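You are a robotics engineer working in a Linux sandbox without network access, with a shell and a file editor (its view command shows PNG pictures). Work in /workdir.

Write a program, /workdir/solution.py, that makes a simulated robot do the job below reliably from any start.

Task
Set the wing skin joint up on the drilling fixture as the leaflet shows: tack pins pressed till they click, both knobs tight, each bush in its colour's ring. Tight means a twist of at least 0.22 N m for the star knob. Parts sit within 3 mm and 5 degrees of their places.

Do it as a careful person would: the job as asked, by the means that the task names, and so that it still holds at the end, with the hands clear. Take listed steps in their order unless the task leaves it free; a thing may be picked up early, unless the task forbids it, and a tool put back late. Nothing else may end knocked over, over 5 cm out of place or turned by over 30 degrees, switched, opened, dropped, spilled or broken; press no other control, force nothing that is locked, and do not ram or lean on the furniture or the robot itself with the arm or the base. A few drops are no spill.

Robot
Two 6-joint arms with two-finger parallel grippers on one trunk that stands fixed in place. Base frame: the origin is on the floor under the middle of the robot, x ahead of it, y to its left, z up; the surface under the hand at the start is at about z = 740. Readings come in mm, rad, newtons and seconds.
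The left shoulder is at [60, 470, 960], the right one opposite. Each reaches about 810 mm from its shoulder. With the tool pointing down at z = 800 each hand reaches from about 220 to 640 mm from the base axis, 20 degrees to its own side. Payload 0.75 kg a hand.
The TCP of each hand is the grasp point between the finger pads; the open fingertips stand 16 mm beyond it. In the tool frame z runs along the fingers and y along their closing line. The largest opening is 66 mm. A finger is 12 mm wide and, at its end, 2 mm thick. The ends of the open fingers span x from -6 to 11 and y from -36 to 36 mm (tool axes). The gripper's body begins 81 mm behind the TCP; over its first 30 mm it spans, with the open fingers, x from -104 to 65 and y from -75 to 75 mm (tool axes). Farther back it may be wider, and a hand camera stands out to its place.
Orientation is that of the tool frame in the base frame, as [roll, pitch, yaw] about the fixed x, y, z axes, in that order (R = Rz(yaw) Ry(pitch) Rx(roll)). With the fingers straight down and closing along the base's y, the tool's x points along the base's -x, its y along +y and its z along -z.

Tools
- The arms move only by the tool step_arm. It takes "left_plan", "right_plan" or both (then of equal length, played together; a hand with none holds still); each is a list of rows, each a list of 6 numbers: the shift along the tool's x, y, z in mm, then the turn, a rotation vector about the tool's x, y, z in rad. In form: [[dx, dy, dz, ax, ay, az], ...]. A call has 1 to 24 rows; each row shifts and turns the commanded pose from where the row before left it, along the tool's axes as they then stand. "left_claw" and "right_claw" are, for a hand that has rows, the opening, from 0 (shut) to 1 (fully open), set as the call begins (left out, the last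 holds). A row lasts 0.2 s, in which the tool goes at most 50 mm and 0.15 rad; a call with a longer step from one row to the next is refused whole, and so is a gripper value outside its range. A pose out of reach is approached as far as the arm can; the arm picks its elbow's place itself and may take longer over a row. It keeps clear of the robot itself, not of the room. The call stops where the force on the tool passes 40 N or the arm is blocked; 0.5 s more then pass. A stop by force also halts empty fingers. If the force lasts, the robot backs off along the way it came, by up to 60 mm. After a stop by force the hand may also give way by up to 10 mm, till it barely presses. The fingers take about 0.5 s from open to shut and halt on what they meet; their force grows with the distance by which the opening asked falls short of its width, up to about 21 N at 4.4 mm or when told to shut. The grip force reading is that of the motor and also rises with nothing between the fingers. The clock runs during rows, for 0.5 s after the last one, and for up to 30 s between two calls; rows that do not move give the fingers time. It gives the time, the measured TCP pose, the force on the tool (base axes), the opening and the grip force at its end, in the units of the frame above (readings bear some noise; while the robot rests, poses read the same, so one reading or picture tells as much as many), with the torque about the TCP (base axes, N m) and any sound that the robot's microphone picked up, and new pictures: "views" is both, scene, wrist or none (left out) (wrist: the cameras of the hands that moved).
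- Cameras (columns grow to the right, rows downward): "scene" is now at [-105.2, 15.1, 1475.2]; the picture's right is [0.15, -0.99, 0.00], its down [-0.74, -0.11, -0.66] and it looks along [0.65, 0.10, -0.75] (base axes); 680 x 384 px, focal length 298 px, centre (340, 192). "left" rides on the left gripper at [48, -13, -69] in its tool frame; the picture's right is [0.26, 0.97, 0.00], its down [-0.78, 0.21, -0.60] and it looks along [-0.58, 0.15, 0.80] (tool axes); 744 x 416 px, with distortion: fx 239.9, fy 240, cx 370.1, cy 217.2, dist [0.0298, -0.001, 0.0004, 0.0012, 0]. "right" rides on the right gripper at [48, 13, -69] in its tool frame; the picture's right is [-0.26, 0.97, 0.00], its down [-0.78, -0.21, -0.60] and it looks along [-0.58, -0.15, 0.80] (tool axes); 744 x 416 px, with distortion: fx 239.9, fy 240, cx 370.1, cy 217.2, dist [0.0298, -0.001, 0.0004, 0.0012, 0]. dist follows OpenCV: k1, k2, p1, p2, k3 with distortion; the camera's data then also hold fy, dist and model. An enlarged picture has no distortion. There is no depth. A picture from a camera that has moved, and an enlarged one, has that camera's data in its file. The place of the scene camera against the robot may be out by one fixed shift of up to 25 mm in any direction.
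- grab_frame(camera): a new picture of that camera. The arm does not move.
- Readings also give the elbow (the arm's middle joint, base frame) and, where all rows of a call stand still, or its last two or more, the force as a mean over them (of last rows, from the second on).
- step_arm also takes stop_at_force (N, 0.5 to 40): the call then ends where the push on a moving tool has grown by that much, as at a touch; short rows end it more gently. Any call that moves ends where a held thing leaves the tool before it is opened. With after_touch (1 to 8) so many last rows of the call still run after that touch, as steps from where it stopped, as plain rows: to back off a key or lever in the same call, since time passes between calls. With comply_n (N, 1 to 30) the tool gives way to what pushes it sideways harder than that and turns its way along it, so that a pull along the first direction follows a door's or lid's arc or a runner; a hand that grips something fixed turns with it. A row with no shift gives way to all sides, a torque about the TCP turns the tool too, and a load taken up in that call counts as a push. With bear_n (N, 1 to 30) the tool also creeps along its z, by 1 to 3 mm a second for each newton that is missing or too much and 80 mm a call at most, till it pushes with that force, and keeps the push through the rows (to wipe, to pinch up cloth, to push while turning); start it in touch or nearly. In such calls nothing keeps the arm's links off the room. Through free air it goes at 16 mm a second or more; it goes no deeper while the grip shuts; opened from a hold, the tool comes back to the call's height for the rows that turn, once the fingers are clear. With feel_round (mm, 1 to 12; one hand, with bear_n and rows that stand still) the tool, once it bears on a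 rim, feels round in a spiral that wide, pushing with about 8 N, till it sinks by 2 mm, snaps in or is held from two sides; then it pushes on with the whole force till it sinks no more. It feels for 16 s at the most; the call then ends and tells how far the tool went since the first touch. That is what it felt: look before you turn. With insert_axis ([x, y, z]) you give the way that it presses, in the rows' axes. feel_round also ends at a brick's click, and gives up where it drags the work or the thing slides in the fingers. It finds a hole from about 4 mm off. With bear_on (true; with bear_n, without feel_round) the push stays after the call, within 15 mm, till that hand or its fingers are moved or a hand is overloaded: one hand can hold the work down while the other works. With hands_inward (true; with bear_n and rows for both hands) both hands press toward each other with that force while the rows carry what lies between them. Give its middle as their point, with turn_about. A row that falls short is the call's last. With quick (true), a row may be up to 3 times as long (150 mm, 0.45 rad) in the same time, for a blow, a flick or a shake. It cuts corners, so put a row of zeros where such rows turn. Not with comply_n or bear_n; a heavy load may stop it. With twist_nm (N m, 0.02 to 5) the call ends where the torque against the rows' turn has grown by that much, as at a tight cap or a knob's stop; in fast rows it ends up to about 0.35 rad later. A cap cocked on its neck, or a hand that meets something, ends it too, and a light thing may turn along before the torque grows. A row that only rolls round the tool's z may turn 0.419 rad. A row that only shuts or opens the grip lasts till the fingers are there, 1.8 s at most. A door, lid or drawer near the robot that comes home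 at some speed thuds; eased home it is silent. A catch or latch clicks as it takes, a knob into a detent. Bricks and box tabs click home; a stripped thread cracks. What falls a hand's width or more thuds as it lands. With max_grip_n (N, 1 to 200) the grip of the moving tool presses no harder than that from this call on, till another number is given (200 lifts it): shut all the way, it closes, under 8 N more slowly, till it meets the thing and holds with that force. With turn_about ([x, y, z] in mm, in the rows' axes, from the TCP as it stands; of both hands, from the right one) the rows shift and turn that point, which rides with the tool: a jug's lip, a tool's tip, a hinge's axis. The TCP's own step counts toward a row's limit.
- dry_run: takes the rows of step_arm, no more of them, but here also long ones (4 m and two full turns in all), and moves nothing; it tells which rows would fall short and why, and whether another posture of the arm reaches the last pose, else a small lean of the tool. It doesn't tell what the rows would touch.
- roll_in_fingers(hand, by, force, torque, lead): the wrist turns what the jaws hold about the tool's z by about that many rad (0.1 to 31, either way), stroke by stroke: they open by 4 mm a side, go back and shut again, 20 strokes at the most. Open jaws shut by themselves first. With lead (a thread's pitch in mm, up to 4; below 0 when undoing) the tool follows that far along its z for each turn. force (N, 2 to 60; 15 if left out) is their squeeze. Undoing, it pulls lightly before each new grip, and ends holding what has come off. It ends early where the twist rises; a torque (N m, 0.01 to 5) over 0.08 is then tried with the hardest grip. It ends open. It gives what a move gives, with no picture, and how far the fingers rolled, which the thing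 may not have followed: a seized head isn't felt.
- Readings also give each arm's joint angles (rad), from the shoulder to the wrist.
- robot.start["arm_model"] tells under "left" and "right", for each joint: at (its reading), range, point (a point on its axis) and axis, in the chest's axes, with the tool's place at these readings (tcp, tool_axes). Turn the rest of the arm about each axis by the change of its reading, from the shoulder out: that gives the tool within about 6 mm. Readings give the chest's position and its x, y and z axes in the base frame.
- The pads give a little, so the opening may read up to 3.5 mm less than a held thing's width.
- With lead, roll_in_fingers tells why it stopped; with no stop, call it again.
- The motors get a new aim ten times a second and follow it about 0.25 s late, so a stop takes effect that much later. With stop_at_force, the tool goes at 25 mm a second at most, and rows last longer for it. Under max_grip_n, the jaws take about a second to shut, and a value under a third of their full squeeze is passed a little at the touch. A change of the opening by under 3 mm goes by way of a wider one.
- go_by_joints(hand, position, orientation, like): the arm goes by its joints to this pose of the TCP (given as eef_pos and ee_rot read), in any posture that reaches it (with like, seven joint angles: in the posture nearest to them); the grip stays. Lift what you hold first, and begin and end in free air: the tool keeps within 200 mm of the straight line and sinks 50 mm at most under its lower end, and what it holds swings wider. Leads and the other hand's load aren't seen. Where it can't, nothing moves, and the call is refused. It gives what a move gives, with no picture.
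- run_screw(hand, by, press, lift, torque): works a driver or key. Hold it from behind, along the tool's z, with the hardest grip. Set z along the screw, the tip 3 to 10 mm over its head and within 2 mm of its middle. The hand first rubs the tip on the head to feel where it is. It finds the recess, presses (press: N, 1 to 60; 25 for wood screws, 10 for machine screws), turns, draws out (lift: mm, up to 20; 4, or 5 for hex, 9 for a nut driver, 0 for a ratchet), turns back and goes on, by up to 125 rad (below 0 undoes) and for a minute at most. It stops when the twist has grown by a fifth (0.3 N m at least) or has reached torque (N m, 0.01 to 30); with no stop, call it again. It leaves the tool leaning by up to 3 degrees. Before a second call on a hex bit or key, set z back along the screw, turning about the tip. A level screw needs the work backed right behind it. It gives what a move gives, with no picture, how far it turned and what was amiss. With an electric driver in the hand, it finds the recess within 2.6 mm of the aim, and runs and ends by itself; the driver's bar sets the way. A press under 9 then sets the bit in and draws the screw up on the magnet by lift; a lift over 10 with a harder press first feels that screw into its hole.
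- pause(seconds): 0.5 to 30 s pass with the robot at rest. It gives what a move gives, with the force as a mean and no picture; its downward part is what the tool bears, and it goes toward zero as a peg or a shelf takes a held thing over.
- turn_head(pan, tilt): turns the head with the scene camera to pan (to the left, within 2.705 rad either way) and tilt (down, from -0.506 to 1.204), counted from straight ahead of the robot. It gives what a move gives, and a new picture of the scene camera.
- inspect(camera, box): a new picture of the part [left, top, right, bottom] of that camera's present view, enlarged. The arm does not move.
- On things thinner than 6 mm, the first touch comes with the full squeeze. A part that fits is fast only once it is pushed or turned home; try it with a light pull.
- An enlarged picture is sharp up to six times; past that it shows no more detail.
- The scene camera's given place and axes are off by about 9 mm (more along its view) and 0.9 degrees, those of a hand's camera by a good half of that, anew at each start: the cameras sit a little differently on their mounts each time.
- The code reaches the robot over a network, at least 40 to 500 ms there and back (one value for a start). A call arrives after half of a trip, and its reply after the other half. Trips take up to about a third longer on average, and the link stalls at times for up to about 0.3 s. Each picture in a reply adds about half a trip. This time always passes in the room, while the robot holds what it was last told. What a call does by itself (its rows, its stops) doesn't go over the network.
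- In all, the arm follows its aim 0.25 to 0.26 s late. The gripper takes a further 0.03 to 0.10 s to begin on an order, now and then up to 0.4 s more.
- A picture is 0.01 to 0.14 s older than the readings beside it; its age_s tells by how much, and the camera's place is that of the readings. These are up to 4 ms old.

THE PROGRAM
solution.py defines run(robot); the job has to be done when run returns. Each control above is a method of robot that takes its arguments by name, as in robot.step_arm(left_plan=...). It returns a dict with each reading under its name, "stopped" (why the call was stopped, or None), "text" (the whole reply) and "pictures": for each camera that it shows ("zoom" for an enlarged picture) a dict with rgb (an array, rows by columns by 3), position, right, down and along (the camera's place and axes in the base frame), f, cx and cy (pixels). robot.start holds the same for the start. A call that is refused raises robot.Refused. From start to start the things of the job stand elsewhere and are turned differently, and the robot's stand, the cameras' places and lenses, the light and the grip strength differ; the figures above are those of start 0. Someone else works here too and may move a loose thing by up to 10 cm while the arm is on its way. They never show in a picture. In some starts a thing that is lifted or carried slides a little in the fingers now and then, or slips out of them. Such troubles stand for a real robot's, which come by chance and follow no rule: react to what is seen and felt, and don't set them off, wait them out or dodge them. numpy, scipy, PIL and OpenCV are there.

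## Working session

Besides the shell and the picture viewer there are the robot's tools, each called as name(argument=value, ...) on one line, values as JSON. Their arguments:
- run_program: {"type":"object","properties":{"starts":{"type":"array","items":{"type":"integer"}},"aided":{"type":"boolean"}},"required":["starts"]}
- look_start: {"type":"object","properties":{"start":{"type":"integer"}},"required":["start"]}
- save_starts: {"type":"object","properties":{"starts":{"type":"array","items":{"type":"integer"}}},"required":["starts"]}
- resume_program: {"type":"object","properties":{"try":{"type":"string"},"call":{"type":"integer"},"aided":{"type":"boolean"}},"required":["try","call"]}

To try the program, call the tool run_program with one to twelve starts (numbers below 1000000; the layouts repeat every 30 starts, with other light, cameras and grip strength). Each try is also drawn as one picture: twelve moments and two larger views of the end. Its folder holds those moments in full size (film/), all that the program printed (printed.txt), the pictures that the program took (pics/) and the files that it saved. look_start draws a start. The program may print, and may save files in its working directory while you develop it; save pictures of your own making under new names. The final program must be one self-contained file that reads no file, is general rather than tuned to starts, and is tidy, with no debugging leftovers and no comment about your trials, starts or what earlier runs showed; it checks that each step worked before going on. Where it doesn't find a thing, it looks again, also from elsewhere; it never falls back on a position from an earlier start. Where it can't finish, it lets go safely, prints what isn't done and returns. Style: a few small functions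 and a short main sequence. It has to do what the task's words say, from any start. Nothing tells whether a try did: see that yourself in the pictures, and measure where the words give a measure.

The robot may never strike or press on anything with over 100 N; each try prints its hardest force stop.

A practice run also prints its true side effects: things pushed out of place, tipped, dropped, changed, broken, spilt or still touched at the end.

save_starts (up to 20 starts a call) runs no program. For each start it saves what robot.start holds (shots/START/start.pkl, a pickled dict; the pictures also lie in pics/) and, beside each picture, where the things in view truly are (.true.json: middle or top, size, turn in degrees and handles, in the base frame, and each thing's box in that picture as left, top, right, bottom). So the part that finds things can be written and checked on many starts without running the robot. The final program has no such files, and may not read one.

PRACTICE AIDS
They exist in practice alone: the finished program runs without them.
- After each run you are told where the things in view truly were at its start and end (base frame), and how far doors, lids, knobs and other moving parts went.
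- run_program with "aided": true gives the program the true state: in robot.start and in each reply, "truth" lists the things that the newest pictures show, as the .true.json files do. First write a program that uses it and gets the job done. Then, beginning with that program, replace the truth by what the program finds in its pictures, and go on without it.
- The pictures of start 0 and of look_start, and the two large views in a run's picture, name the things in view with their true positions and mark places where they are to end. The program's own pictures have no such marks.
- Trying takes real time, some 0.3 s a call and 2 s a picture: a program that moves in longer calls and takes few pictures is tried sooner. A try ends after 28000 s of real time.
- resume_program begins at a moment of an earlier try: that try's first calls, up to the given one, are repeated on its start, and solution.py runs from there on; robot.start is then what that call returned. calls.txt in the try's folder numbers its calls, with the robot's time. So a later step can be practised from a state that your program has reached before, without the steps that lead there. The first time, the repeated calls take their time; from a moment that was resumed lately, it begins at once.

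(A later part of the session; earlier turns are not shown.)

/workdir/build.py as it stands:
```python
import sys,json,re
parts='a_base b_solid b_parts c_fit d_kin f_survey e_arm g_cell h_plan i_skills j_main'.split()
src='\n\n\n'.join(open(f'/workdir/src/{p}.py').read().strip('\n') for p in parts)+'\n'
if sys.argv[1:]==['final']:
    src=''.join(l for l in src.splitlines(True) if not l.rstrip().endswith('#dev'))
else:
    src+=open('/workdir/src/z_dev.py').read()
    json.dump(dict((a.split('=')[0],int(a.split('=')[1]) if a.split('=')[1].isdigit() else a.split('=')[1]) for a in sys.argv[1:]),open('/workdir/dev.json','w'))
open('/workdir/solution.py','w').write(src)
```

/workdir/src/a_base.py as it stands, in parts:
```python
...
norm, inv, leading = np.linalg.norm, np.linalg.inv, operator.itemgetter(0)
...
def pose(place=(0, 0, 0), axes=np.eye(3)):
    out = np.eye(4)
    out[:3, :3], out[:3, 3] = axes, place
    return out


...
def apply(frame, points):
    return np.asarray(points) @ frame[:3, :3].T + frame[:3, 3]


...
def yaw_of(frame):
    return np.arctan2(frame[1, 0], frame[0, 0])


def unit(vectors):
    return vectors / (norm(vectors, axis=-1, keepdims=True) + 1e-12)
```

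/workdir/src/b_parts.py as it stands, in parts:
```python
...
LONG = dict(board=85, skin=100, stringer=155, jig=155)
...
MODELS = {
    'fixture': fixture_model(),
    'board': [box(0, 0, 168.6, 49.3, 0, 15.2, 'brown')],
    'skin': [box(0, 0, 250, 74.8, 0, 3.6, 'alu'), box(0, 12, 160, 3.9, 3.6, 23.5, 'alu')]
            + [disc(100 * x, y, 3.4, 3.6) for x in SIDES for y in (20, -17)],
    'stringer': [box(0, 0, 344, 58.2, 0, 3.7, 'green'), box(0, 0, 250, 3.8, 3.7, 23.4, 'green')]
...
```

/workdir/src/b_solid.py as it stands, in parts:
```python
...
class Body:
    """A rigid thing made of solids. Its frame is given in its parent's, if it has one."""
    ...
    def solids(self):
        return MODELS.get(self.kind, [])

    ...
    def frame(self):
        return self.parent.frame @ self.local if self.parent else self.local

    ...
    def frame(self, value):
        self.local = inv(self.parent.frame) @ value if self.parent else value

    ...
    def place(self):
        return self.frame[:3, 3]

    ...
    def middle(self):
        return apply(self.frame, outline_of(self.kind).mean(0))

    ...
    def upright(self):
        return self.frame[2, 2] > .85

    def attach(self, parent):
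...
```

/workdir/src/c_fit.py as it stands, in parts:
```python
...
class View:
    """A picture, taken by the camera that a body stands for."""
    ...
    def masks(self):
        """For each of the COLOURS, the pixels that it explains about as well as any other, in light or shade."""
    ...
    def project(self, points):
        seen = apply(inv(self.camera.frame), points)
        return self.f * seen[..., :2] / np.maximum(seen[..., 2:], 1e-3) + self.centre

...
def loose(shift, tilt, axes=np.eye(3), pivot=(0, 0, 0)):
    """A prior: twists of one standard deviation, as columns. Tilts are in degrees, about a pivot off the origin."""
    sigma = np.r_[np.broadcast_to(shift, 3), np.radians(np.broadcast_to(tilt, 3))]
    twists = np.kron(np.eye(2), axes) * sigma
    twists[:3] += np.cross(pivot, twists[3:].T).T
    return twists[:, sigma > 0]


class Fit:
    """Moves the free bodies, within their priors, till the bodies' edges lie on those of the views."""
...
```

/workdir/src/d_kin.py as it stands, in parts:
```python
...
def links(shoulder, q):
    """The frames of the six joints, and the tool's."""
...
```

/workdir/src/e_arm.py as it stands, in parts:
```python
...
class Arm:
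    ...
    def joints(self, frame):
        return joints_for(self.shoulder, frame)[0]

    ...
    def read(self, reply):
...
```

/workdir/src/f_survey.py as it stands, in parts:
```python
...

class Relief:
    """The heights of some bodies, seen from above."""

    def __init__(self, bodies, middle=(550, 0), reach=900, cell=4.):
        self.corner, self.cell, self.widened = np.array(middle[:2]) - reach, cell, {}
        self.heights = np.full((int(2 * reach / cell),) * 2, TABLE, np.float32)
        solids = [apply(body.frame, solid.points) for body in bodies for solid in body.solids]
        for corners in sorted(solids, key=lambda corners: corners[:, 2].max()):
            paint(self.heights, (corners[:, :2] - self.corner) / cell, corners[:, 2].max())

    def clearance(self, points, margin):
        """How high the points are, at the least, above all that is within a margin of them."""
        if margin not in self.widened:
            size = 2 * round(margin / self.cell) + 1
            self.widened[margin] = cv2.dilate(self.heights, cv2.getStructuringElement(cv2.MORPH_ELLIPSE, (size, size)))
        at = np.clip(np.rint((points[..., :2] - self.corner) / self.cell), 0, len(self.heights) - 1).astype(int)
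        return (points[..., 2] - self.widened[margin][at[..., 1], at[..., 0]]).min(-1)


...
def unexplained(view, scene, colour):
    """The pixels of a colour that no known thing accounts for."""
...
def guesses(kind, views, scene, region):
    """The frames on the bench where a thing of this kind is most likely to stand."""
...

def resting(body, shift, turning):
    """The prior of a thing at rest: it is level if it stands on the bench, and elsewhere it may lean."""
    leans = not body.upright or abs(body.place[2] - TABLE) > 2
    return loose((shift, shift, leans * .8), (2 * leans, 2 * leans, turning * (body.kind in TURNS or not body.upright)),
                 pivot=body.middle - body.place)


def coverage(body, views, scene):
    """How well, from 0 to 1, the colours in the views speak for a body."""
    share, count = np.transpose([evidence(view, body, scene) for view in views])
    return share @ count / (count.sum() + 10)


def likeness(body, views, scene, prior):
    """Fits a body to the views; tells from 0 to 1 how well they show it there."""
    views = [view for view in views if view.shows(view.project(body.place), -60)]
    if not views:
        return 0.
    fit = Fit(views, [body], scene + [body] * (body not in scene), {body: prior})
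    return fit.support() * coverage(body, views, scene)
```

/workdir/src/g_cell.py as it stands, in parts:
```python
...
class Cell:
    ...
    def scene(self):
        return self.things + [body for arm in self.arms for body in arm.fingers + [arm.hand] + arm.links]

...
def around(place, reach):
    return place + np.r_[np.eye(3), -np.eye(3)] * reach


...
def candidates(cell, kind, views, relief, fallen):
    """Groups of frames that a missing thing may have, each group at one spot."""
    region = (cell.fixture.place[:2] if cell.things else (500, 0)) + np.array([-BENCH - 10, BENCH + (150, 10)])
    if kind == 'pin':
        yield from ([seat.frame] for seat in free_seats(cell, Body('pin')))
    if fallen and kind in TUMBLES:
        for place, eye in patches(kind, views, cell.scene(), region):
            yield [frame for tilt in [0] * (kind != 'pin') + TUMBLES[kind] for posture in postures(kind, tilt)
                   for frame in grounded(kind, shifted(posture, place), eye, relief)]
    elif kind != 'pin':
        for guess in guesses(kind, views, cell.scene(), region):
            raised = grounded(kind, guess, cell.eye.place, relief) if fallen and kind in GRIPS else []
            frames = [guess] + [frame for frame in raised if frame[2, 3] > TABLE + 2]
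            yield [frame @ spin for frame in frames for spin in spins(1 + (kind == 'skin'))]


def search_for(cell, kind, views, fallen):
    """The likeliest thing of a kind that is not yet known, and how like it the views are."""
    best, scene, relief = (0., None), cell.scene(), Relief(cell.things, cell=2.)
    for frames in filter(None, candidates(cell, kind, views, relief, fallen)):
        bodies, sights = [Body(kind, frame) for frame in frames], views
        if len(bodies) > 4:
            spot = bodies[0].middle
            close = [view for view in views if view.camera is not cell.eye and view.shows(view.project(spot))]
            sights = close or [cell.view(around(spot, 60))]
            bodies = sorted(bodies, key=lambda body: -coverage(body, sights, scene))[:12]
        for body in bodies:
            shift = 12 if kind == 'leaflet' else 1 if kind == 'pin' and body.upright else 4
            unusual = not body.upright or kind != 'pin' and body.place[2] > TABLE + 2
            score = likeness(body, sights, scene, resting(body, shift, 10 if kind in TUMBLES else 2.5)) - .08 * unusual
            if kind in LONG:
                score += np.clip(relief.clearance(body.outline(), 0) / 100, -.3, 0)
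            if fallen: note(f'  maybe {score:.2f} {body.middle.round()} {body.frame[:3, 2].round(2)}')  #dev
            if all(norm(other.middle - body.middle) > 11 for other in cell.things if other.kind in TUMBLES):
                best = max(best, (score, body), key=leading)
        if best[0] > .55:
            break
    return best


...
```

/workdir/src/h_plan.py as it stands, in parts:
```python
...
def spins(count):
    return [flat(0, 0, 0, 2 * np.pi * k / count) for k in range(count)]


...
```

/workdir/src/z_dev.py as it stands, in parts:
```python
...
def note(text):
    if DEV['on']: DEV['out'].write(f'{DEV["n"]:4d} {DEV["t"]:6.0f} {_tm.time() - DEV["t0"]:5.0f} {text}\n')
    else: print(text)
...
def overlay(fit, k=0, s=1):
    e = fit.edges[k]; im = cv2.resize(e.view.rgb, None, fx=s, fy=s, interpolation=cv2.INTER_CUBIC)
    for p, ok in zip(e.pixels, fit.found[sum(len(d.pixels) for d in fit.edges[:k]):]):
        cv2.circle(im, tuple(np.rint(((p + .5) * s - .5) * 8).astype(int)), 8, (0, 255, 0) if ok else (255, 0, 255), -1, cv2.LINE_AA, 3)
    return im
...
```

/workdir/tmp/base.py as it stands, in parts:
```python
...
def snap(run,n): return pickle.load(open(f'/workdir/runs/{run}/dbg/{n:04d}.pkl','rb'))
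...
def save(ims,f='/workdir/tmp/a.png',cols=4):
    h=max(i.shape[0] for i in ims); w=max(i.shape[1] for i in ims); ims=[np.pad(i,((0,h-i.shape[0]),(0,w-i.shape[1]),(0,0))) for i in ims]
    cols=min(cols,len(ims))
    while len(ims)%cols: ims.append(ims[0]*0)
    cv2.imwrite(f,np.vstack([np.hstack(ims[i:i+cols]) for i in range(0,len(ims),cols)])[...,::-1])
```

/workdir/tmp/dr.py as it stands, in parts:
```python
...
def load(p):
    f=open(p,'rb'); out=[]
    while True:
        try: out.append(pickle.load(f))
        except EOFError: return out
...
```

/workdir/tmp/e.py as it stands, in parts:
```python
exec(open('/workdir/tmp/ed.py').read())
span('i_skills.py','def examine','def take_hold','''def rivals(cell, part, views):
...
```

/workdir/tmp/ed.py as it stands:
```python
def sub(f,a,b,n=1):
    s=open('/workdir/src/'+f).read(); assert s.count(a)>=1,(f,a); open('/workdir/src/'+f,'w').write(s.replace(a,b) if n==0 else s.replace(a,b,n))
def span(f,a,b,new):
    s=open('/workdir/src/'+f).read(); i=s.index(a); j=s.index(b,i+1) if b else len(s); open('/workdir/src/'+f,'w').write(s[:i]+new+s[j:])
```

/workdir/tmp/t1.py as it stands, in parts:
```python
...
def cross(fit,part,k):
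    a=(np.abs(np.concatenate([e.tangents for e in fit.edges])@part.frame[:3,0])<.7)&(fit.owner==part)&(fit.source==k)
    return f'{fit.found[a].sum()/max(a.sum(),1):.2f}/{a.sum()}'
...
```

```bash
cd /workdir; grep -n "====\|!!" runs/042_start36/out.txt | tail -14; L=$(grep -n "==== jig" runs/042_start36/out.txt | head -1 | cut -d: -f1); sed -n "$L,+60p" runs/042_start36/out.txt | grep -v maybe | cut -c1-250; cat src/z_dev.py; cat tmp/rv.py; tail -5 runs/042_start36/calls.txt; ls runs/042_start36/pics | tail -12
```

```text
203: 324    784   596 ==== pin [ 467. -418.  754.] -> [ 513. -161.  758.] cost 0.3 ('right', np.float64(5.0), np.float64(28.8))
219: 351    836   640 ==== pin [ 469. -468.  754.] -> [ 471. -161.  758.] cost 0.2 ('right', np.float64(1.0), np.float64(28.8))
236: 378    888   681 ==== spacer [ 398. -598.  740.] -> [ 492. -216.  776.] cost 0.3 ('right', np.float64(1.0), np.float64(38.0))
249: 404    944   726 ==== spacer [ 272. -219.  740.] -> [328.  -1. 740.] cost 0.3 ('right', np.float64(1.0), np.float64(38.0))
260: 424    988   755 ==== spacer [330.  -1. 740.] -> [495.  94. 776.] cost 0.4 ('left', np.float64(10.0), np.float64(38.0))
273: 453   1054   797 ==== jig [ 442. -312.  740.] -> [493. -61. 800.] cost 2.1 ('right', np.float64(20.0), 66.0)
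281: 467   1094   820 !! the right arm stopped: stopped in row 24 (right hand): the held thing left the tool; the commanded pose is now the measured one
382: 497   1168   881 !! no jig is to be seen
484: 522   1224   927 !! no jig is to be seen
587: 547   1279   975 !! no jig is to be seen
689: 572   1340  1031 !! no jig is to be seen
791: 597   1407  1092 !! no jig is to be seen
892: 622   1474  1156 !! no jig is to be seen
994: 647   1540  1218 !! no jig is to be seen
 453   1054   797 ==== jig [ 442. -312.  740.] -> [493. -61. 800.] cost 2.1 ('right', np.float64(20.0), 66.0)
 459   1073   807 look jig 0.98/820 |x| 1.1
 459   1073   808 examined 0.98 [ 442. -312.  750.] [0. 0. 1.]
 459   1073   808 settle palm off 1.39 miss [ -1.4  -0.  -11.4] [-5.  9. -1.]
 460   1078   809 settle palm off 0.32 miss [-0.2  0.2 -0.2] [-1.  6. -1.]
 463   1083   812 pick width 57.9 miss [ 0.837  1.144  0.046 -0.002  0.003  0.002]
 466   1093   820    stopped: stopped in row 24 (right hand): the held thing left the tool; the commanded pose is now the measured one
 467   1094   820    anchor [ 0.  -0.8 -1.4] F [3.9, 3.7, 0.9] -> [4.8, 4.1, 2.5]
 467   1094   820 !! the right arm stopped: stopped in row 24 (right hand): the held thing left the tool; the commanded pose is now the measured one
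 475   1108   831 check block 0.81
 475   1108   831 check leaflet 0.68
 475   1108   831 check knob 0.73
 475   1108   831 check knob 0.67
 475   1108   831 check blue 0.86
 475   1108   831 check blue 0.77
 475   1108   831 check yellow 0.65
 475   1108   831 check yellow 0.60
 475   1108   832 check white 0.41


# ---- development aids
import pickle as _pk, time as _tm, sys as _sys, types as _ty, os as _os, json as _js
np.set_printoptions(precision=3, suppress=True, linewidth=200)
_m = _sys.modules['sol'] = _ty.ModuleType('sol')
for _n, _c in list(globals().items()):
    if isinstance(_c, type) and _c.__module__ == Body.__module__ and _n != 'Body':
        setattr(_m, _n, _c)
_m.Body = Body
for _c in list(vars(_m).values()):
    if isinstance(_c, type): _c.__module__ = 'sol'
Cell.__getstate__ = lambda self: {k: v for k, v in self.__dict__.items() if k not in ('robot', 'reply')}
View.__getstate__ = lambda self: {k: v for k, v in self.__dict__.items() if k not in ('smooth', 'masks')}
def _set(self, d):
    self.__dict__.update(d); self.smooth = cv2.GaussianBlur(self.rgb.astype(np.float32), (0, 0), .8)
View.__setstate__ = _set
DEV = dict(n=0, t=0, t0=_tm.time(), on=False, cfg={})
class Logged:
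    def __init__(self, robot):
        self.r = robot; self.Refused = robot.Refused; self.start = self.last = robot.start; self.f = open('log.pkl', 'wb')
    def __getattr__(self, name):
        def call(**kw):
            DEV['n'] += 1
            rep = getattr(self.r, name)(**kw)
            DEV['t'] = rep.get('time_s', DEV['t'])
            _pk.dump((name, kw, {k: v for k, v in rep.items() if k != 'pictures'}, DEV['n']), self.f); self.f.flush()
            if rep.get('stopped'): note(f'   stopped: {rep["stopped"][:110]}')
            if name == 'go_by_joints': note(f'   anchor {np.round(np.subtract(rep[kw["hand"] + "_eef_pos"], self.last[kw["hand"] + "_eef_pos"]), 1)} F {self.last[kw["hand"] + "_ft_force"]} -> {rep[kw["hand"] + "_ft_force"]}')
            if 'left_eef_pos' in rep: self.last = rep
            extra = [l for l in rep['text'].split('\n') if not l.startswith(('left_', 'right_', 'time_s', 'chest', 'head pan', 'stopped', 'stops so far')) and 'joints allow' not in l]
            if extra and name not in ('inspect', 'turn_head'): note(f'   text: {" / ".join(extra)[:300]}')
            return rep
        return call
def note(text):
    if DEV['on']: DEV['out'].write(f'{DEV["n"]:4d} {DEV["t"]:6.0f} {_tm.time() - DEV["t0"]:5.0f} {text}\n')
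    else: print(text)
def dev_start(robot):
    DEV['out'] = open('out.txt', 'w', buffering=1); DEV['on'] = True; _os.makedirs('dbg', exist_ok=True)
    DEV['cfg'] = _js.load(open('/workdir/dev.json'))
    return Logged(robot)
def overlay(fit, k=0, s=1):
    e = fit.edges[k]; im = cv2.resize(e.view.rgb, None, fx=s, fy=s, interpolation=cv2.INTER_CUBIC)
    for p, ok in zip(e.pixels, fit.found[sum(len(d.pixels) for d in fit.edges[:k]):]):
        cv2.circle(im, tuple(np.rint(((p + .5) * s - .5) * 8).astype(int)), 8, (0, 255, 0) if ok else (255, 0, 255), -1, cv2.LINE_AA, 3)
    return im
def show(fit):
    note('look ' + ' '.join(f'{str(b.kind)[:8]} {fit.support(b):.2f}/{fit.found[fit.owner == b].sum()}' for b in fit.bodies if (fit.owner == b).any()) + f' |x| {norm(fit.x):.1f}')
    if DEV['on']:
        ims = [cv2.resize(overlay(fit, k), (744, 417)) for k in range(len(fit.views))]
        cv2.imwrite(f'dbg/{DEV["n"]:04d}.jpg', np.hstack(ims)[..., ::-1], [1, 92])
def snapshot(cell, *more):
    if DEV['on']: _pk.dump((cell, *more), open(f'dbg/{DEV["n"]:04d}.pkl', 'wb'))
def dev_go(cell, todo):
    _pk.dump(cell, open(f'state{DEV["n"]:04d}_{len(todo)}.pkl', 'wb'))
def dev_look(cell, arm, seat):
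    part = arm.held
    fit = cell.look(arm, focus(part, part.frame), [part, cell.things[0]] + cell.placed, {part: in_hand(arm, 2, 5)}, from_head=True)
    g = min((gap(part.frame, seat.frame @ s) for s in spins(72)), key=lambda g: norm(g[3:]))
    note(f'   devlook miss {g[:3].round(1)} {(g[3:] * 1e3).round()} in hand {gap(fit.first[part], part.local).round(3)}'); fit.undo()

def report(arm, goal, tag):
    part = arm.held; h = LONG.get(part.kind, 0); pts = np.array([(-h, 0, 0), (h, 0, 0)])
    e = apply(inv(goal) @ part.frame, pts) - pts
    r = turn_of((inv(goal) @ part.frame)[:3, :3])
    note(f'@ {tag} s {e[0, 0]:.1f} l {e[:, 1].round(1)} z {e[:, 2].round(1)} roll {r[0]:.2f} {r[1]:.2f} F {(arm.force @ goal[:3, :3]).round(1)}')

_run, _insert, _persist = run, insert, persist
def insert(cell, arm, seat):
    drops = DEV.setdefault('drops', [d.split(':') for d in DEV['cfg'].get('drop', '').split(',')])
    drop = next((d for d in drops if d[0] == arm.held.kind), None)
    if drop and seat.support is cell.things[0]:
        drops.remove(drop); over = int(drop[1]); part = arm.held; rnd = np.random.default_rng(DEV['n'] + DEV['cfg'].get('seed', 0))
        spot = seat.frame[:3, 3] + np.r_[rnd.uniform(-1, 1, 2) * 35, 0] if over else part.place * (1, 1, 0) + np.r_[rnd.uniform(-1, 1, 2) * 25, TABLE]
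        hand = arm.hand.frame if not over else seat.frame @ aim(cell, arm, seat) @ inv(part.local)
        hand = hand @ pose(axes=turn((rnd.uniform(-.15, .15), rnd.uniform(-.25, .05), 0)))
        arm.travel(shifted(hand, spot + UP * (over + 60) - (hand @ part.local)[:3, 3]))
        arm.grip(66); arm.grip(0); arm.goal = arm.home
        raise Trouble(f'dev drop {part.kind} at {part.place.round()}')
    _insert(cell, arm, seat)
def persist(cell, step, *arguments):
    if step is tighten and arguments[0] not in cell.things: return
    try: return _persist(cell, step, *arguments)
    except Trouble as trouble:
        if 'drop' not in DEV['cfg'] or step not in (fill, tighten) or arguments[-1].kind in LONG: raise
        note('!! GAVE UP'); print('gave up', arguments[-1].kind, trouble)
        return Body(arguments[-1].kind, arguments[-1].frame)
def run(robot):
    cfg = _js.load(open('/workdir/dev.json'))
    if 'snap' in cfg:
        robot = dev_start(robot); cell = _pk.load(open('/workdir/runs/' + cfg['snap'], 'rb'))[0]; cell.robot = robot
        DEV['n'] = int(cfg['snap'][-8:-4])
        for arm in cell.arms: note(f'replay off {np.subtract(robot.start[arm.name + "_eef_pos"], arm.reading[:3, 3]).round(1)}'); arm.read(robot.start)
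        return exec(open('/workdir/' + cfg['script']).read(), {**globals(), 'cell': cell, 'robot': robot})
    if 'state' not in cfg: return _run(robot)
    robot = dev_start(robot); cell = _pk.load(open('/workdir/runs/' + cfg['state'], 'rb')); cell.robot = robot
    DEV['n'] = cfg.get('call', int(cfg['state'].split('state')[1][:4]))
    todo = list(leaflet_order(cell))[-int(cfg['state'].split('_')[-1][:-4]):][:cfg.get('count', 99)]
    try:
        if 'call' in cfg:
            for arm in cell.arms: arm.read(robot.start); arm.anchor()
            clear_hands(cell); review(cell)
        for seat in todo:
            dev_go(cell, todo[todo.index(seat):])
            cell.placed.append(persist(cell, fill, seat))
            if seat.kind == 'knob' and not cfg.get('loose'): persist(cell, tighten, cell.placed[-1], seat)
    except Trouble as trouble: print('Not done', trouble)
    clear_hands(cell)
exec(open('/workdir/tmp/base.py').read())
import json
def loadpic(f):
    p=json.load(open(f[:-4]+'.json')); p['rgb']=cv2.imread(f)[...,::-1].copy(); return p
lines=[]; note=lambda t: lines.append(t)
rnd=np.random.default_rng(int(sys.argv[1]))
for run in sys.argv[2:]:
  f=sorted(glob.glob(f'runs/{run}/pics/*_scene.png'))[1]; n=int(f.split('/')[-1][:3])
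  pics=[loadpic(f'runs/{run}/pics/{n+k:03d}_zoom.png') for k in (1,2,3)]
  for kinds in (['board','blue'],['skin','spacer'],['stringer','knob'],['jig','white']):
    cell=pickle.load(open(sorted(glob.glob(f'runs/{run}/state*'))[0],'rb'))
    V=[View(p,cell.eye) for p in pics]; cell.bench_views=lambda:V
    cell.view=lambda pts,arm=None: min(V,key=lambda v:norm(v.project(pts.mean(0))-v.size/2))
    truth=[(t.kind,t.frame) for t in cell.things]; txt=''
    for kind in kinds:
        p=rnd.choice(cell.find(kind)); d=rnd.uniform(12,100); a=rnd.choice([0,np.pi])+rnd.normal()*.08 if kind in LONG else rnd.uniform(0,7)
        p.frame=p.frame@flat(d*np.cos(a),d*np.sin(a),0,rnd.normal()*.02); txt+=f'{kind} {d:.0f} '
    lines.clear(); t=time.time(); review(cell)
    bad=[(k,fr[:3,3].round()) for k,fr in truth if not any(norm(t.place-fr[:3,3])<3.5 and t.upright for t in cell.find(k))]
    print(run,txt,f'{time.time()-t:.0f}s',len([l for l in lines if l.startswith('recheck')]),'BAD' if bad else 'ok',bad or '',[l for l in lines if l.startswith(('recheck','find'))] if bad else '',flush=True)
652 1544.4 s inspect
653 1545.9 s inspect
654 1547.3 s inspect
655 1548.5 s inspect
656 1549.8 s inspect
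706_zoom.json
706_zoom.png
707_zoom.json
707_zoom.png
708_zoom.json
708_zoom.png
709_zoom.json
709_zoom.png
710_zoom.json
710_zoom.png
711_zoom.json
711_zoom.png
```

```bash
cd /workdir; ls runs/042_start36/pics | grep png | sed -n '/^5[0-9][0-9]/p' | head -30; cat tmp/m.py; cat tmp/base.py; ls runs/042_start36/dbg | head -300 | tail -60 | grep jpg | tr '\n' ' '; ls runs/042_start36/state*|tail -2
```

```text
500_zoom.png
501_zoom.png
506_zoom.png
507_zoom.png
522_zoom.png
523_zoom.png
524_zoom.png
525_zoom.png
526_zoom.png
527_zoom.png
528_zoom.png
529_zoom.png
530_zoom.png
533_zoom.png
536_zoom.png
542_zoom.png
545_zoom.png
548_zoom.png
549_zoom.png
550_zoom.png
551_zoom.png
552_zoom.png
553_zoom.png
554_zoom.png
555_zoom.png
556_zoom.png
559_zoom.png
562_zoom.png
567_zoom.png
571_zoom.png
import cv2,sys,numpy as np
# usage: m.py out cols height files...   (each picture is scaled to the height; rows are packed)
out,cols,h=sys.argv[1],int(sys.argv[2]),int(sys.argv[3]); ims=[]
for f in sys.argv[4:]:
    im=cv2.imread(f); im=cv2.resize(im,(int(h*im.shape[1]/im.shape[0]),h),interpolation=cv2.INTER_AREA if im.shape[0]>h else cv2.INTER_CUBIC)
    cv2.putText(im,f.split('/')[-1][:9],(3,13),0,.45,(0,255,255),1); ims.append(im)
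rows=[np.hstack(ims[i:i+cols]) for i in range(0,len(ims),cols)]; w=max(r.shape[1] for r in rows)
cv2.imwrite(out,np.vstack([np.pad(r,((0,0),(0,w-r.shape[1]),(0,0))) for r in rows]))
import sys,time,pickle,glob; sys.path.insert(0,'/workdir')
exec(open('/workdir/solution.py').read())
def snap(run,n): return pickle.load(open(f'/workdir/runs/{run}/dbg/{n:04d}.pkl','rb'))
def crop(view,pt,marks,half=40,s=6,cols=None):
    c=np.rint(view.project(np.array(pt,float))).astype(int); im=np.pad(view.rgb,((200,200),(200,200),(0,0)))
    im=im[c[1]-half+200:c[1]+half+200,c[0]-half+200:c[0]+half+200]
    im=cv2.resize(im,None,fx=s,fy=s,interpolation=cv2.INTER_CUBIC)
    for p in view.project(np.array(marks,float)):
        cv2.circle(im,tuple(np.rint((p-c+half+.5)*s-.5).astype(int)),1,(255,0,255),-1)
    return im
def save(ims,f='/workdir/tmp/a.png',cols=4):
    h=max(i.shape[0] for i in ims); w=max(i.shape[1] for i in ims); ims=[np.pad(i,((0,h-i.shape[0]),(0,w-i.shape[1]),(0,0))) for i in ims]
    cols=min(cols,len(ims))
    while len(ims)%cols: ims.append(ims[0]*0)
    cv2.imwrite(f,np.vstack([np.hstack(ims[i:i+cols]) for i in range(0,len(ims),cols)])[...,::-1])
0453.jpg 0459.jpg 0484.jpg 0487.jpg 0492.jpg 0495.jpg 0509.jpg 0512.jpg 0517.jpg 0520.jpg 0534.jpg 0537.jpg 0542.jpg 0545.jpg 0559.jpg 0562.jpg 0567.jpg 0570.jpg 0584.jpg 0587.jpg 0592.jpg 0595.jpg 0609.jpg 0612.jpg 0617.jpg 0620.jpg 0634.jpg 0637.jpg 0642.jpg 0645.jpg runs/042_start36/state0404_10.pkl
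runs/042_start36/state0453_9.pkl
```

```bash
cd /workdir; R=runs/042_start36; python tmp/m.py tmp/a.png 2 400 $R/pics/523_zoom.png $R/pics/524_zoom.png $R/pics/533_zoom.png $R/pics/536_zoom.png $R/pics/542_zoom.png $R/pics/545_zoom.png; ls $R/film
```

```text
00_0s.png
01_56s.png
02_102s.png
03_173s.png
04_256s.png
05_360s.png
06_508s.png
07_711s.png
08_979s.png
09_1151s.png
10_1348s.png
11_1550s.png
```

View /workdir/tmp/a.png

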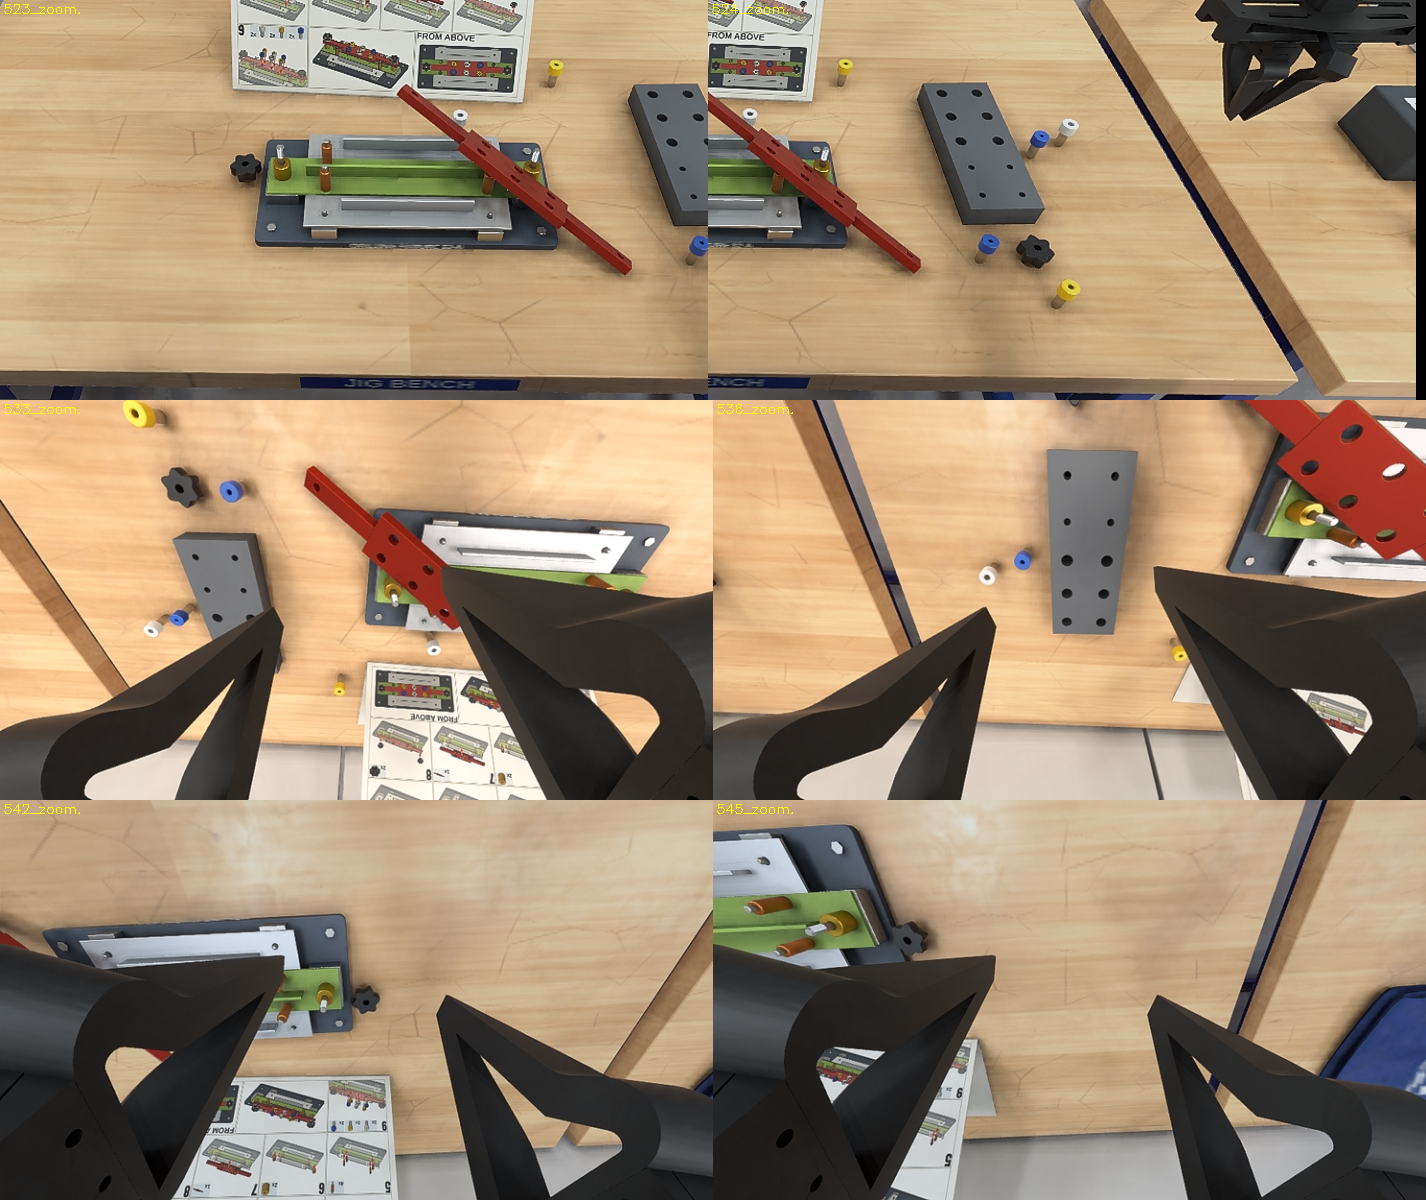

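```bash
cd /workdir; for d in runs/0[2-4]*; do [ -f $d/out.txt ] && awk -v d=$d '/====/{last=$0} /!!.*left the tool/{split(last,a,"===="); print d, $1, substr(a[2],1,75)}' $d/out.txt; done; echo; for d in runs/0[2-4]*; do [ -f $d/out.txt ] && echo -n "$d:$(grep -c '==== [a-z]* \[' $d/out.txt) "; done; cat src/d_kin.py
```

```text
runs/025_start3 151  stringer [305.  45. 740.] -> [492.  41. 772.] cost 2.1 ('left', np.float64
runs/025_start5 81  skin [577. 301. 740.] -> [463.  36. 768.] cost 5.7 ('left', np.float64(5.0
runs/026_start2 121  spacer [ 304. -381.  740.] -> [278.  -3. 740.] cost 0.4 ('right', np.float
runs/026_start2 228  knob [ 335. -476.  740.] -> [ 445. -158.  819.] cost 0.4 ('right', np.floa
runs/026_start5 91  spacer [ 602. -461.  740.] -> [ 498. -119.  776.] cost 0.2 ('right', np.fl
runs/027_start3 145  spacer [327.   1. 740.] -> [492. 196. 776.] cost 0.1 ('left', np.float64(1
runs/027_start3 365  knob [393. 489. 740.] -> [492. 196. 819.] cost 0.3 ('left', np.float64(1.0
runs/028_start6 171  skin [493. 229. 740.] -> [339.   0. 740.] cost 0.2 ('left', np.float64(5.0
runs/029_start12 60  board [301. 377. 740.] -> [502.  79. 752.] cost 2.0 ('left', np.float64(10
runs/029_start12 77  board [370. 371. 740.] -> [502.  79. 752.] cost 1.3 ('left', np.float64(10
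runs/029_start12 146  skin [621. 314. 740.] -> [540.  78. 768.] cost 2.7 ('left', np.float64(25.
runs/031_start12 791  yellow [ 561. -235.  740.] -> [485.  29. 783.] cost 2.6 ('right', np.float
runs/031_start13 479  jig [327.  -6. 740.] -> [490. 111. 800.] cost 0.7 ('left', np.float64(15.0
runs/034_start2 109  skin [441. 406. 740.] -> [405.  -3. 768.] cost 6.6 ('left', np.float64(1.0
runs/034_start2 129  skin [467. 353. 740.] -> [405.  -3. 768.] cost 3.8 ('left', np.float64(10.
runs/034_start2 575  knob [437. 538. 740.] -> [442. 152. 819.] cost 0.3 ('left', np.float64(1.0
runs/036_start5 532  knob [ 481. -492.  748.] -> [336.   6. 740.] cost 2.7 ('right', np.float64
runs/036_start5 672  knob [468. 588. 740.] -> [503. 191. 819.] cost 0.2 ('left', np.float64(1.0
runs/036_start5 1032  white [ 750. -354.  740.] -> [517.  36. 783.] cost 5.7 ('right', np.float6
runs/037_start3 771  jig [494.  41. 797.] -> [493.  41. 800.] cost 1.8 ('left', np.float64(25.0
runs/037_start3 849  jig [486.  40. 817.] -> [493.  41. 800.] cost 10.6 ('left', np.float64(10.
runs/037_start3 899  jig [487.  41. 809.] -> [493.  41. 800.] cost 13.7 ('left', np.float64(40.
runs/037_start6 764  yellow [ 349. -477.  740.] -> [ 488. -110.  783.] cost 0.5 ('right', np.fl
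runs/039_start14 881  blue [ 359. -325.  740.] -> [478.  88. 783.] cost 6.4 ('right', np.float64
runs/039_start8 368  spacer [290.  12. 740.] -> [453. -58. 776.] cost 0.2 ('right', np.float64(
runs/039_start8 490  spacer [ 652. -357.  740.] -> [287.   7. 740.] cost 0.7 ('right', np.float
runs/040_start18 414  spacer [333.  -7. 740.] -> [496. 148. 776.] cost 0.2 ('left', np.float64(5
runs/040_start18 514  spacer [340. -18. 740.] -> [496. 148. 776.] cost 0.2 ('left', np.float64(5
runs/041_start40 719  yellow [ 486. -207.  742.] -> [491. -60. 783.] cost 2.9 ('right', np.float
runs/041_start40 934  blue [346. -18. 740.] -> [490.  40. 783.] cost 0.6 ('left', np.float64(15.
runs/041_start40 1052  white [399. -95. 740.] -> [491. -10. 783.] cost 1.4 ('right', np.float64(2
runs/042_start36 467  jig [ 442. -312.  740.] -> [493. -61. 800.] cost 2.1 ('right', np.float64(

runs/020_start3:0 runs/021_start3:0 runs/022_start3:0 runs/023_start3:6 runs/024_start3:2 runs/025_start1:28 runs/025_start3:17 runs/025_start4:18 runs/025_start5:9 runs/026_start2:10 runs/026_start3:8 runs/026_start4:10 runs/026_start5:9 runs/027_start0:8 runs/027_start1:8 runs/027_start3:12 runs/027_start4:8 runs/028_start10:16 runs/028_start6:18 runs/028_start7:17 runs/028_start9:17 runs/029_start11:26 runs/029_start12:23 runs/029_start13:14 runs/029_start16:8 runs/031_start10:12 runs/031_start12:33 runs/031_start13:28 runs/031_start16:27 runs/032_start10:2 runs/033_start12:7 runs/034_start0:27 runs/034_start1:25 runs/034_start10:10 runs/034_start2:24 runs/035_start10:0 runs/036_start10:29 runs/036_start3:9 runs/036_start4:38 runs/036_start5:31 runs/037_start3:25 runs/037_start6:42 runs/037_start7:39 runs/037_start8:8 runs/039_start14:31 runs/039_start15:25 runs/039_start8:31 runs/039_start9:26 runs/040_start12:8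 runs/040_start17:27 runs/040_start18:28 runs/040_start19:25 runs/041_start12:31 runs/041_start33:23 runs/041_start34:26 runs/041_start40:37 runs/042_start35:25 runs/042_start36:16 runs/042_start37:28 runs/042_start41:24 # ---------------------------------------------------------------- kinematics

UPPER, ELBOW_BEND, FOREARM, HAND = 305.85, .1961, 300., 199.75
LOWEST, HIGHEST = np.array([-3., -1.75, .1, -2.9, .12, -2.95]), np.array([3., 1.225, 3., 2.9, 2.1, 2.95])


def about(axis, angle):
    c, s = np.cos(angle), np.sin(angle)
    return np.array([[c, 0, s], [0, 1, 0], [-s, 0, c]] if axis == 'y' else [[c, -s, 0], [s, c, 0], [0, 0, 1]])


def links(shoulder, q):
    """The frames of the six joints, and the tool's."""
    frames, frame = [], pose(shoulder)
    offsets = (0 * UP, 0 * UP, UPPER * about('y', ELBOW_BEND)[:, 2], 0 * UP, FOREARM * UP, 0 * UP)
    for axis, angle, offset in zip('zyyzyz', q, offsets):
        frame = frame @ pose(offset, about(axis, angle))
        frames.append(frame)
    return frames + [frame @ pose(HAND * UP)]


def jacobian(shoulder, q):
    *frames, tool = links(shoulder, q)
    axes = np.array([frame[:3, column] for frame, column in zip(frames, (2, 1, 1, 2, 1, 2))])
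    return np.c_[np.cross(axes, [tool[:3, 3] - frame[:3, 3] for frame in frames]), axes].T


def joints_for(shoulder, tool):
    """The joint angles for a tool frame, elbow up, and the distance from the shoulder to the wrist."""
    x, y, z = wrist = tool[:3, 3] - HAND * tool[:3, 2] - shoulder
    stretch = norm(wrist)
    inner = np.arccos(np.clip((UPPER ** 2 + stretch ** 2 - FOREARM ** 2) / (2 * UPPER * stretch), -1, 1))
    outer = np.arccos(np.clip((stretch ** 2 - UPPER ** 2 - FOREARM ** 2) / (2 * UPPER * FOREARM), -1, 1))
    q = [np.arctan2(y, x), np.arctan2(np.hypot(x, y), z) - inner - ELBOW_BEND, outer + ELBOW_BEND]
    r = (about('z', q[0]) @ about('y', q[1] + q[2])).T @ tool[:3, :3]
    q += [np.arctan2(r[1, 2], r[0, 2]), np.arccos(np.clip(r[2, 2], -1, 1)), np.arctan2(r[2, 1], -r[2, 0])]
    return np.array(q), stretch


def hand_axes(heading, lean):
    """Fingers down, leaning forward along the heading, with the camera on their near side."""
    return about('z', heading) @ about('y', np.pi - lean)
```

```bash
cd /workdir; mkdir -p old/v9; cp -r src old/v9/src_before_askew; cat > tmp/e1.py <<'EOF'
exec(open('/workdir/tmp/ed.py').read())
sub('b_solid.py', """        return self.frame[2, 2] > .85
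""", """        return self.frame[2, 2] > (.985 if self.kind in LONG else .85)
""")
sub('f_survey.py', '''class Relief:
''', '''def pieces(body):
    """The corners of a body's solids. A long part that is not level is cut into short lengths."""
    if body.kind not in LONG or body.frame[2, 2] > .998:
        return [apply(body.frame, solid.points) for solid in body.solids]
    return [apply(body.frame, np.clip(solid.points, (x, -99, -99), (x + 20, 99, 99)))
            for solid in body.solids for x in np.arange(solid.points[:, 0].min(), solid.points[:, 0].max(), 20)]


class Relief:
''')
sub('f_survey.py', """        solids = [apply(body.frame, solid.points) for body in bodies for solid in body.solids]
        for corners in sorted(solids, key=lambda corners: corners[:, 2].max()):
""", """        for corners in sorted(itertools.chain(*map(pieces, bodies)), key=lambda corners: corners[:, 2].max()):
""")
sub('f_survey.py', '''def resting(body, shift, turning):
''', '''def outlines(kind, guess, view, scene, relief):
    """For each roll of a long part, the frames near a guess in which it is at rest and best fills its colour's patch."""
    random, colour = np.random.default_rng(0), MODELS[kind][0].colour
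    patch = cv2.GaussianBlur(unexplained(view, scene, colour) - ~view.masks[colour], (0, 0), 2)
    points = np.concatenate([random.uniform(solid.points.min(0), solid.points.max(0), (90, 3))
                             for solid in MODELS[kind][:2]])
    points, centre = points - points.mean(0), points.mean(0)
    sight = (view.camera.place - guess[:3, 3]) / (view.camera.place[2] - guess[2, 3])
    rolls = np.arange(-4, 5) if kind == 'board' else np.arange(-8, 10)
    for roll, slope in itertools.product(rolls * np.pi / 9, (-.2, .2)):
        trials = random.normal((0, 0, 40, slope, yaw_of(guess)), (25, 25, 25, .15, .25), (400, 5))
        for _ in range(9):
            axes = Rotation.from_euler('xyz', np.c_[np.full(len(trials), roll), trials[:, 3:]]).as_matrix()
            places = guess[:3, 3] + trials[:, :3] @ [(1, 0, 0), (0, 1, 0), sight]
            cloud = points @ axes.transpose(0, 2, 1) + places[:, None]
            filled = cv2.remap(patch, view.project(cloud).astype(np.float32), None, cv2.INTER_LINEAR).mean(1)
            room = relief.clearance(cloud[:, :, None], 0)
            scores = (filled * norm(np.cross(axes[:, :, 0], unit(sight)), axis=1) - places[:, 2] / 1500
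                      + np.clip(room, -20, 0).mean(1) / 8 - np.maximum(room.min(1) - 3, 0) / 80)
            best = trials[np.argsort(-scores)[:20]]
            trials = random.multivariate_normal(best.mean(0), 1.5 * np.cov(best.T), 150)
        yield pose(places[scores.argmax()], axes[scores.argmax()]) @ pose(-centre)


def askew(kind, guess, view, scene, relief):
    """The likeliest frames near a guess of a long part that has come to rest in any roll and slope."""
    bodies = [Body(kind, frame) for frame in outlines(kind, guess, view, scene, relief)]
    ranked = []
    for body in sorted(bodies, key=lambda body: -coverage(body, [view], scene))[:14]:
        for scale in (1, .5):
            prior = np.c_[loose(4, (9, 3, 3), body.frame[:3, :3], body.middle - body.place),
                          np.r_[12 * unit(view.camera.place - body.middle), 0, 0, 0]]
            score = likeness(body, [view], scene, prior * scale)
        note(f'  askew {score:.2f} {body.middle.round()} {body.frame[:3, 2].round(2)} {body.frame[:3, 0].round(2)}')  #dev
        ranked.append((score, body.frame))
    return [frame for _, frame in sorted(ranked, key=leading)[-3:]]


def resting(body, shift, turning):
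''')
sub('g_cell.py', """        for guess in guesses(kind, views, cell.scene(), region):
""", """        likeliest = guesses(kind, views, cell.scene(), region)
        for guess in likeliest:
""")
sub('g_cell.py', """            yield [frame @ spin for frame in frames for spin in spins(1 + (kind == 'skin'))]
""", """            yield [frame @ spin for frame in frames for spin in spins(1 + (kind == 'skin'))]
        for guess in likeliest[:2 * (fallen and kind in LONG)]:
            for spin in spins(1 + (kind == 'skin')):
                view = cell.view(around(guess[:3, 3], LONG[kind] + 60))
                yield askew(kind, guess @ spin, view, cell.scene(), relief)
""")
sub('g_cell.py', "sights = close or [cell.view(around(spot, 60))]", "sights = close or [cell.view(around(spot, LONG.get(kind, 0) + 60))]")
sub('g_cell.py', "        if best[0] > .55:\n", "        if best[0] > (.7 if fallen and kind in LONG else .55):\n")
EOF
python tmp/e1.py; python build.py
cat > tmp/ak.py <<'EOF'
exec(open('/workdir/tmp/base.py').read())
import json
def loadpic(f):
    p=json.load(open(f[:-4]+'.json')); p['rgb']=cv2.imread(f)[...,::-1].copy(); return p
run,n,kind=sys.argv[1],int(sys.argv[2]),sys.argv[3]
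cell=snap(run,int(sys.argv[4]))[0]
for arm in cell.arms:
    arm.hand.frame=arm.home; fr=links(arm.shoulder,arm.joints(arm.home)); arm.links[0].frame,arm.links[1].frame=fr[1],fr[3]
V=[View(loadpic(f'runs/{run}/pics/{n+k:03d}_zoom.png'),cell.eye) for k in range(3)]
cell.view=lambda pts,arm=None: min(V,key=lambda v:norm(v.project(pts.mean(0))-v.size/2))
cell.things=[t for t in cell.things if t.kind!=kind or t in cell.placed]
t=time.time(); s,b=search_for(cell,kind,V,True); print(s,b.middle,b.frame,time.time()-t)
v=cell.view(around(b.middle,100)); f=Fit([v],[b],cell.scene()+[b],{b:loose(.1,.1)}); save([overlay(f,0,2)])
EOF
OMP_NUM_THREADS=1 python tmp/ak.py 042_start36 522 jig 484
```

```text
  maybe -0.11 [ 507. -195.  750.] [0. 0. 1.]
  maybe -0.14 [ 486. -225.  750.] [0. 0. 1.]
  maybe -0.10 [ 554. -179.  750.] [0. 0. 1.]
  askew 0.88 [ 468. -186.  800.] [-0.26  0.53 -0.81] [0.53 0.78 0.34]
  askew 0.82 [ 480. -192.  784.] [-0.27  0.49 -0.83] [0.61 0.76 0.24]
  askew 0.49 [ 468. -190.  801.] [-0.5   0.6  -0.62] [0.52 0.78 0.35]
  askew 0.43 [ 464. -206.  796.] [ 0.69 -0.63  0.36] [0.54 0.78 0.32]
  askew 0.64 [ 476. -192.  790.] [-0.49  0.64 -0.6 ] [0.56 0.75 0.35]
  askew 0.37 [ 466. -212.  800.] [ 0.48 -0.63  0.61] [0.54 0.76 0.36]
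  askew 0.36 [ 463. -210.  805.] [ 0.48 -0.63  0.61] [0.54 0.76 0.36]
  askew 0.41 [ 467. -207.  793.] [ 0.68 -0.64  0.36] [0.57 0.77 0.29]
  askew 0.40 [ 469. -208.  790.] [ 0.68 -0.64  0.36] [0.58 0.77 0.28]
  askew 0.39 [ 471. -209.  787.] [ 0.67 -0.66  0.35] [0.62 0.75 0.23]
  askew 0.33 [ 468. -190.  796.] [-0.66  0.67 -0.32] [0.66 0.73 0.18]
  askew 0.67 [ 472. -204.  779.] [-0.25  0.52 -0.82] [0.53 0.78 0.34]
  askew 0.70 [ 473. -204.  778.] [-0.24  0.52 -0.82] [0.52 0.78 0.35]
  askew 0.31 [ 465. -202.  792.] [ 0.75 -0.64 -0.17] [0.66 0.73 0.17]
  maybe 0.34 [ 473. -204.  778.] [-0.24  0.53 -0.81]
  maybe 0.47 [ 481. -192.  784.] [-0.27  0.5  -0.83]
  maybe 0.65 [ 468. -186.  800.] [-0.26  0.53 -0.81]
  askew 0.53 [ 473. -189.  797.] [-0.5   0.6  -0.63] [0.71 0.69 0.1 ]
  askew 0.81 [ 481. -192.  784.] [-0.27  0.49 -0.83] [0.6  0.76 0.25]
  askew 0.40 [ 451. -205.  808.] [ 0.63 -0.7   0.34] [0.72 0.69 0.09]
  askew 0.29 [ 469. -186.  795.] [-0.68  0.66 -0.33] [0.56 0.75 0.34]
  askew 0.43 [ 465. -206.  795.] [ 0.69 -0.63  0.36] [0.54 0.78 0.32]
  askew 0.37 [ 466. -211.  802.] [ 0.48 -0.63  0.61] [0.55 0.76 0.35]
  askew 0.30 [ 460. -209.  810.] [ 0.52 -0.61  0.6 ] [0.54 0.78 0.32]
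  askew 0.81 [ 485. -193.  779.] [-0.27  0.48 -0.83] [0.62 0.75 0.23]
  askew 0.39 [ 471. -209.  787.] [ 0.66 -0.66  0.35] [0.63 0.75 0.22]
  askew 0.39 [ 471. -209.  787.] [ 0.67 -0.66  0.35] [0.62 0.75 0.23]
  askew 0.68 [ 470. -203.  781.] [-0.25  0.52 -0.82] [0.53 0.78 0.34]
  askew 0.69 [ 473. -204.  778.] [-0.24  0.52 -0.82] [0.52 0.78 0.35]
  askew 0.31 [ 464. -202.  793.] [ 0.71 -0.68 -0.17] [0.7  0.7  0.11]
  askew 0.31 [ 500. -207.  757.] [ 0.63 -0.23 -0.74] [0.59 0.76 0.26]
  maybe 0.35 [ 473. -204.  777.] [-0.24  0.53 -0.81]
  maybe 0.48 [ 481. -192.  784.] [-0.27  0.5  -0.83]
  maybe 0.46 [ 483. -195.  779.] [-0.26  0.5  -0.83]
0.6473101938015174 [ 467.62  -186.2    800.182] [[   0.524    0.812   -0.258  470.209]
 [   0.781   -0.337    0.526 -191.483]
 [   0.34    -0.477   -0.81   808.32 ]
 [   0.       0.       0.       1.   ]] 28.136756658554077
```

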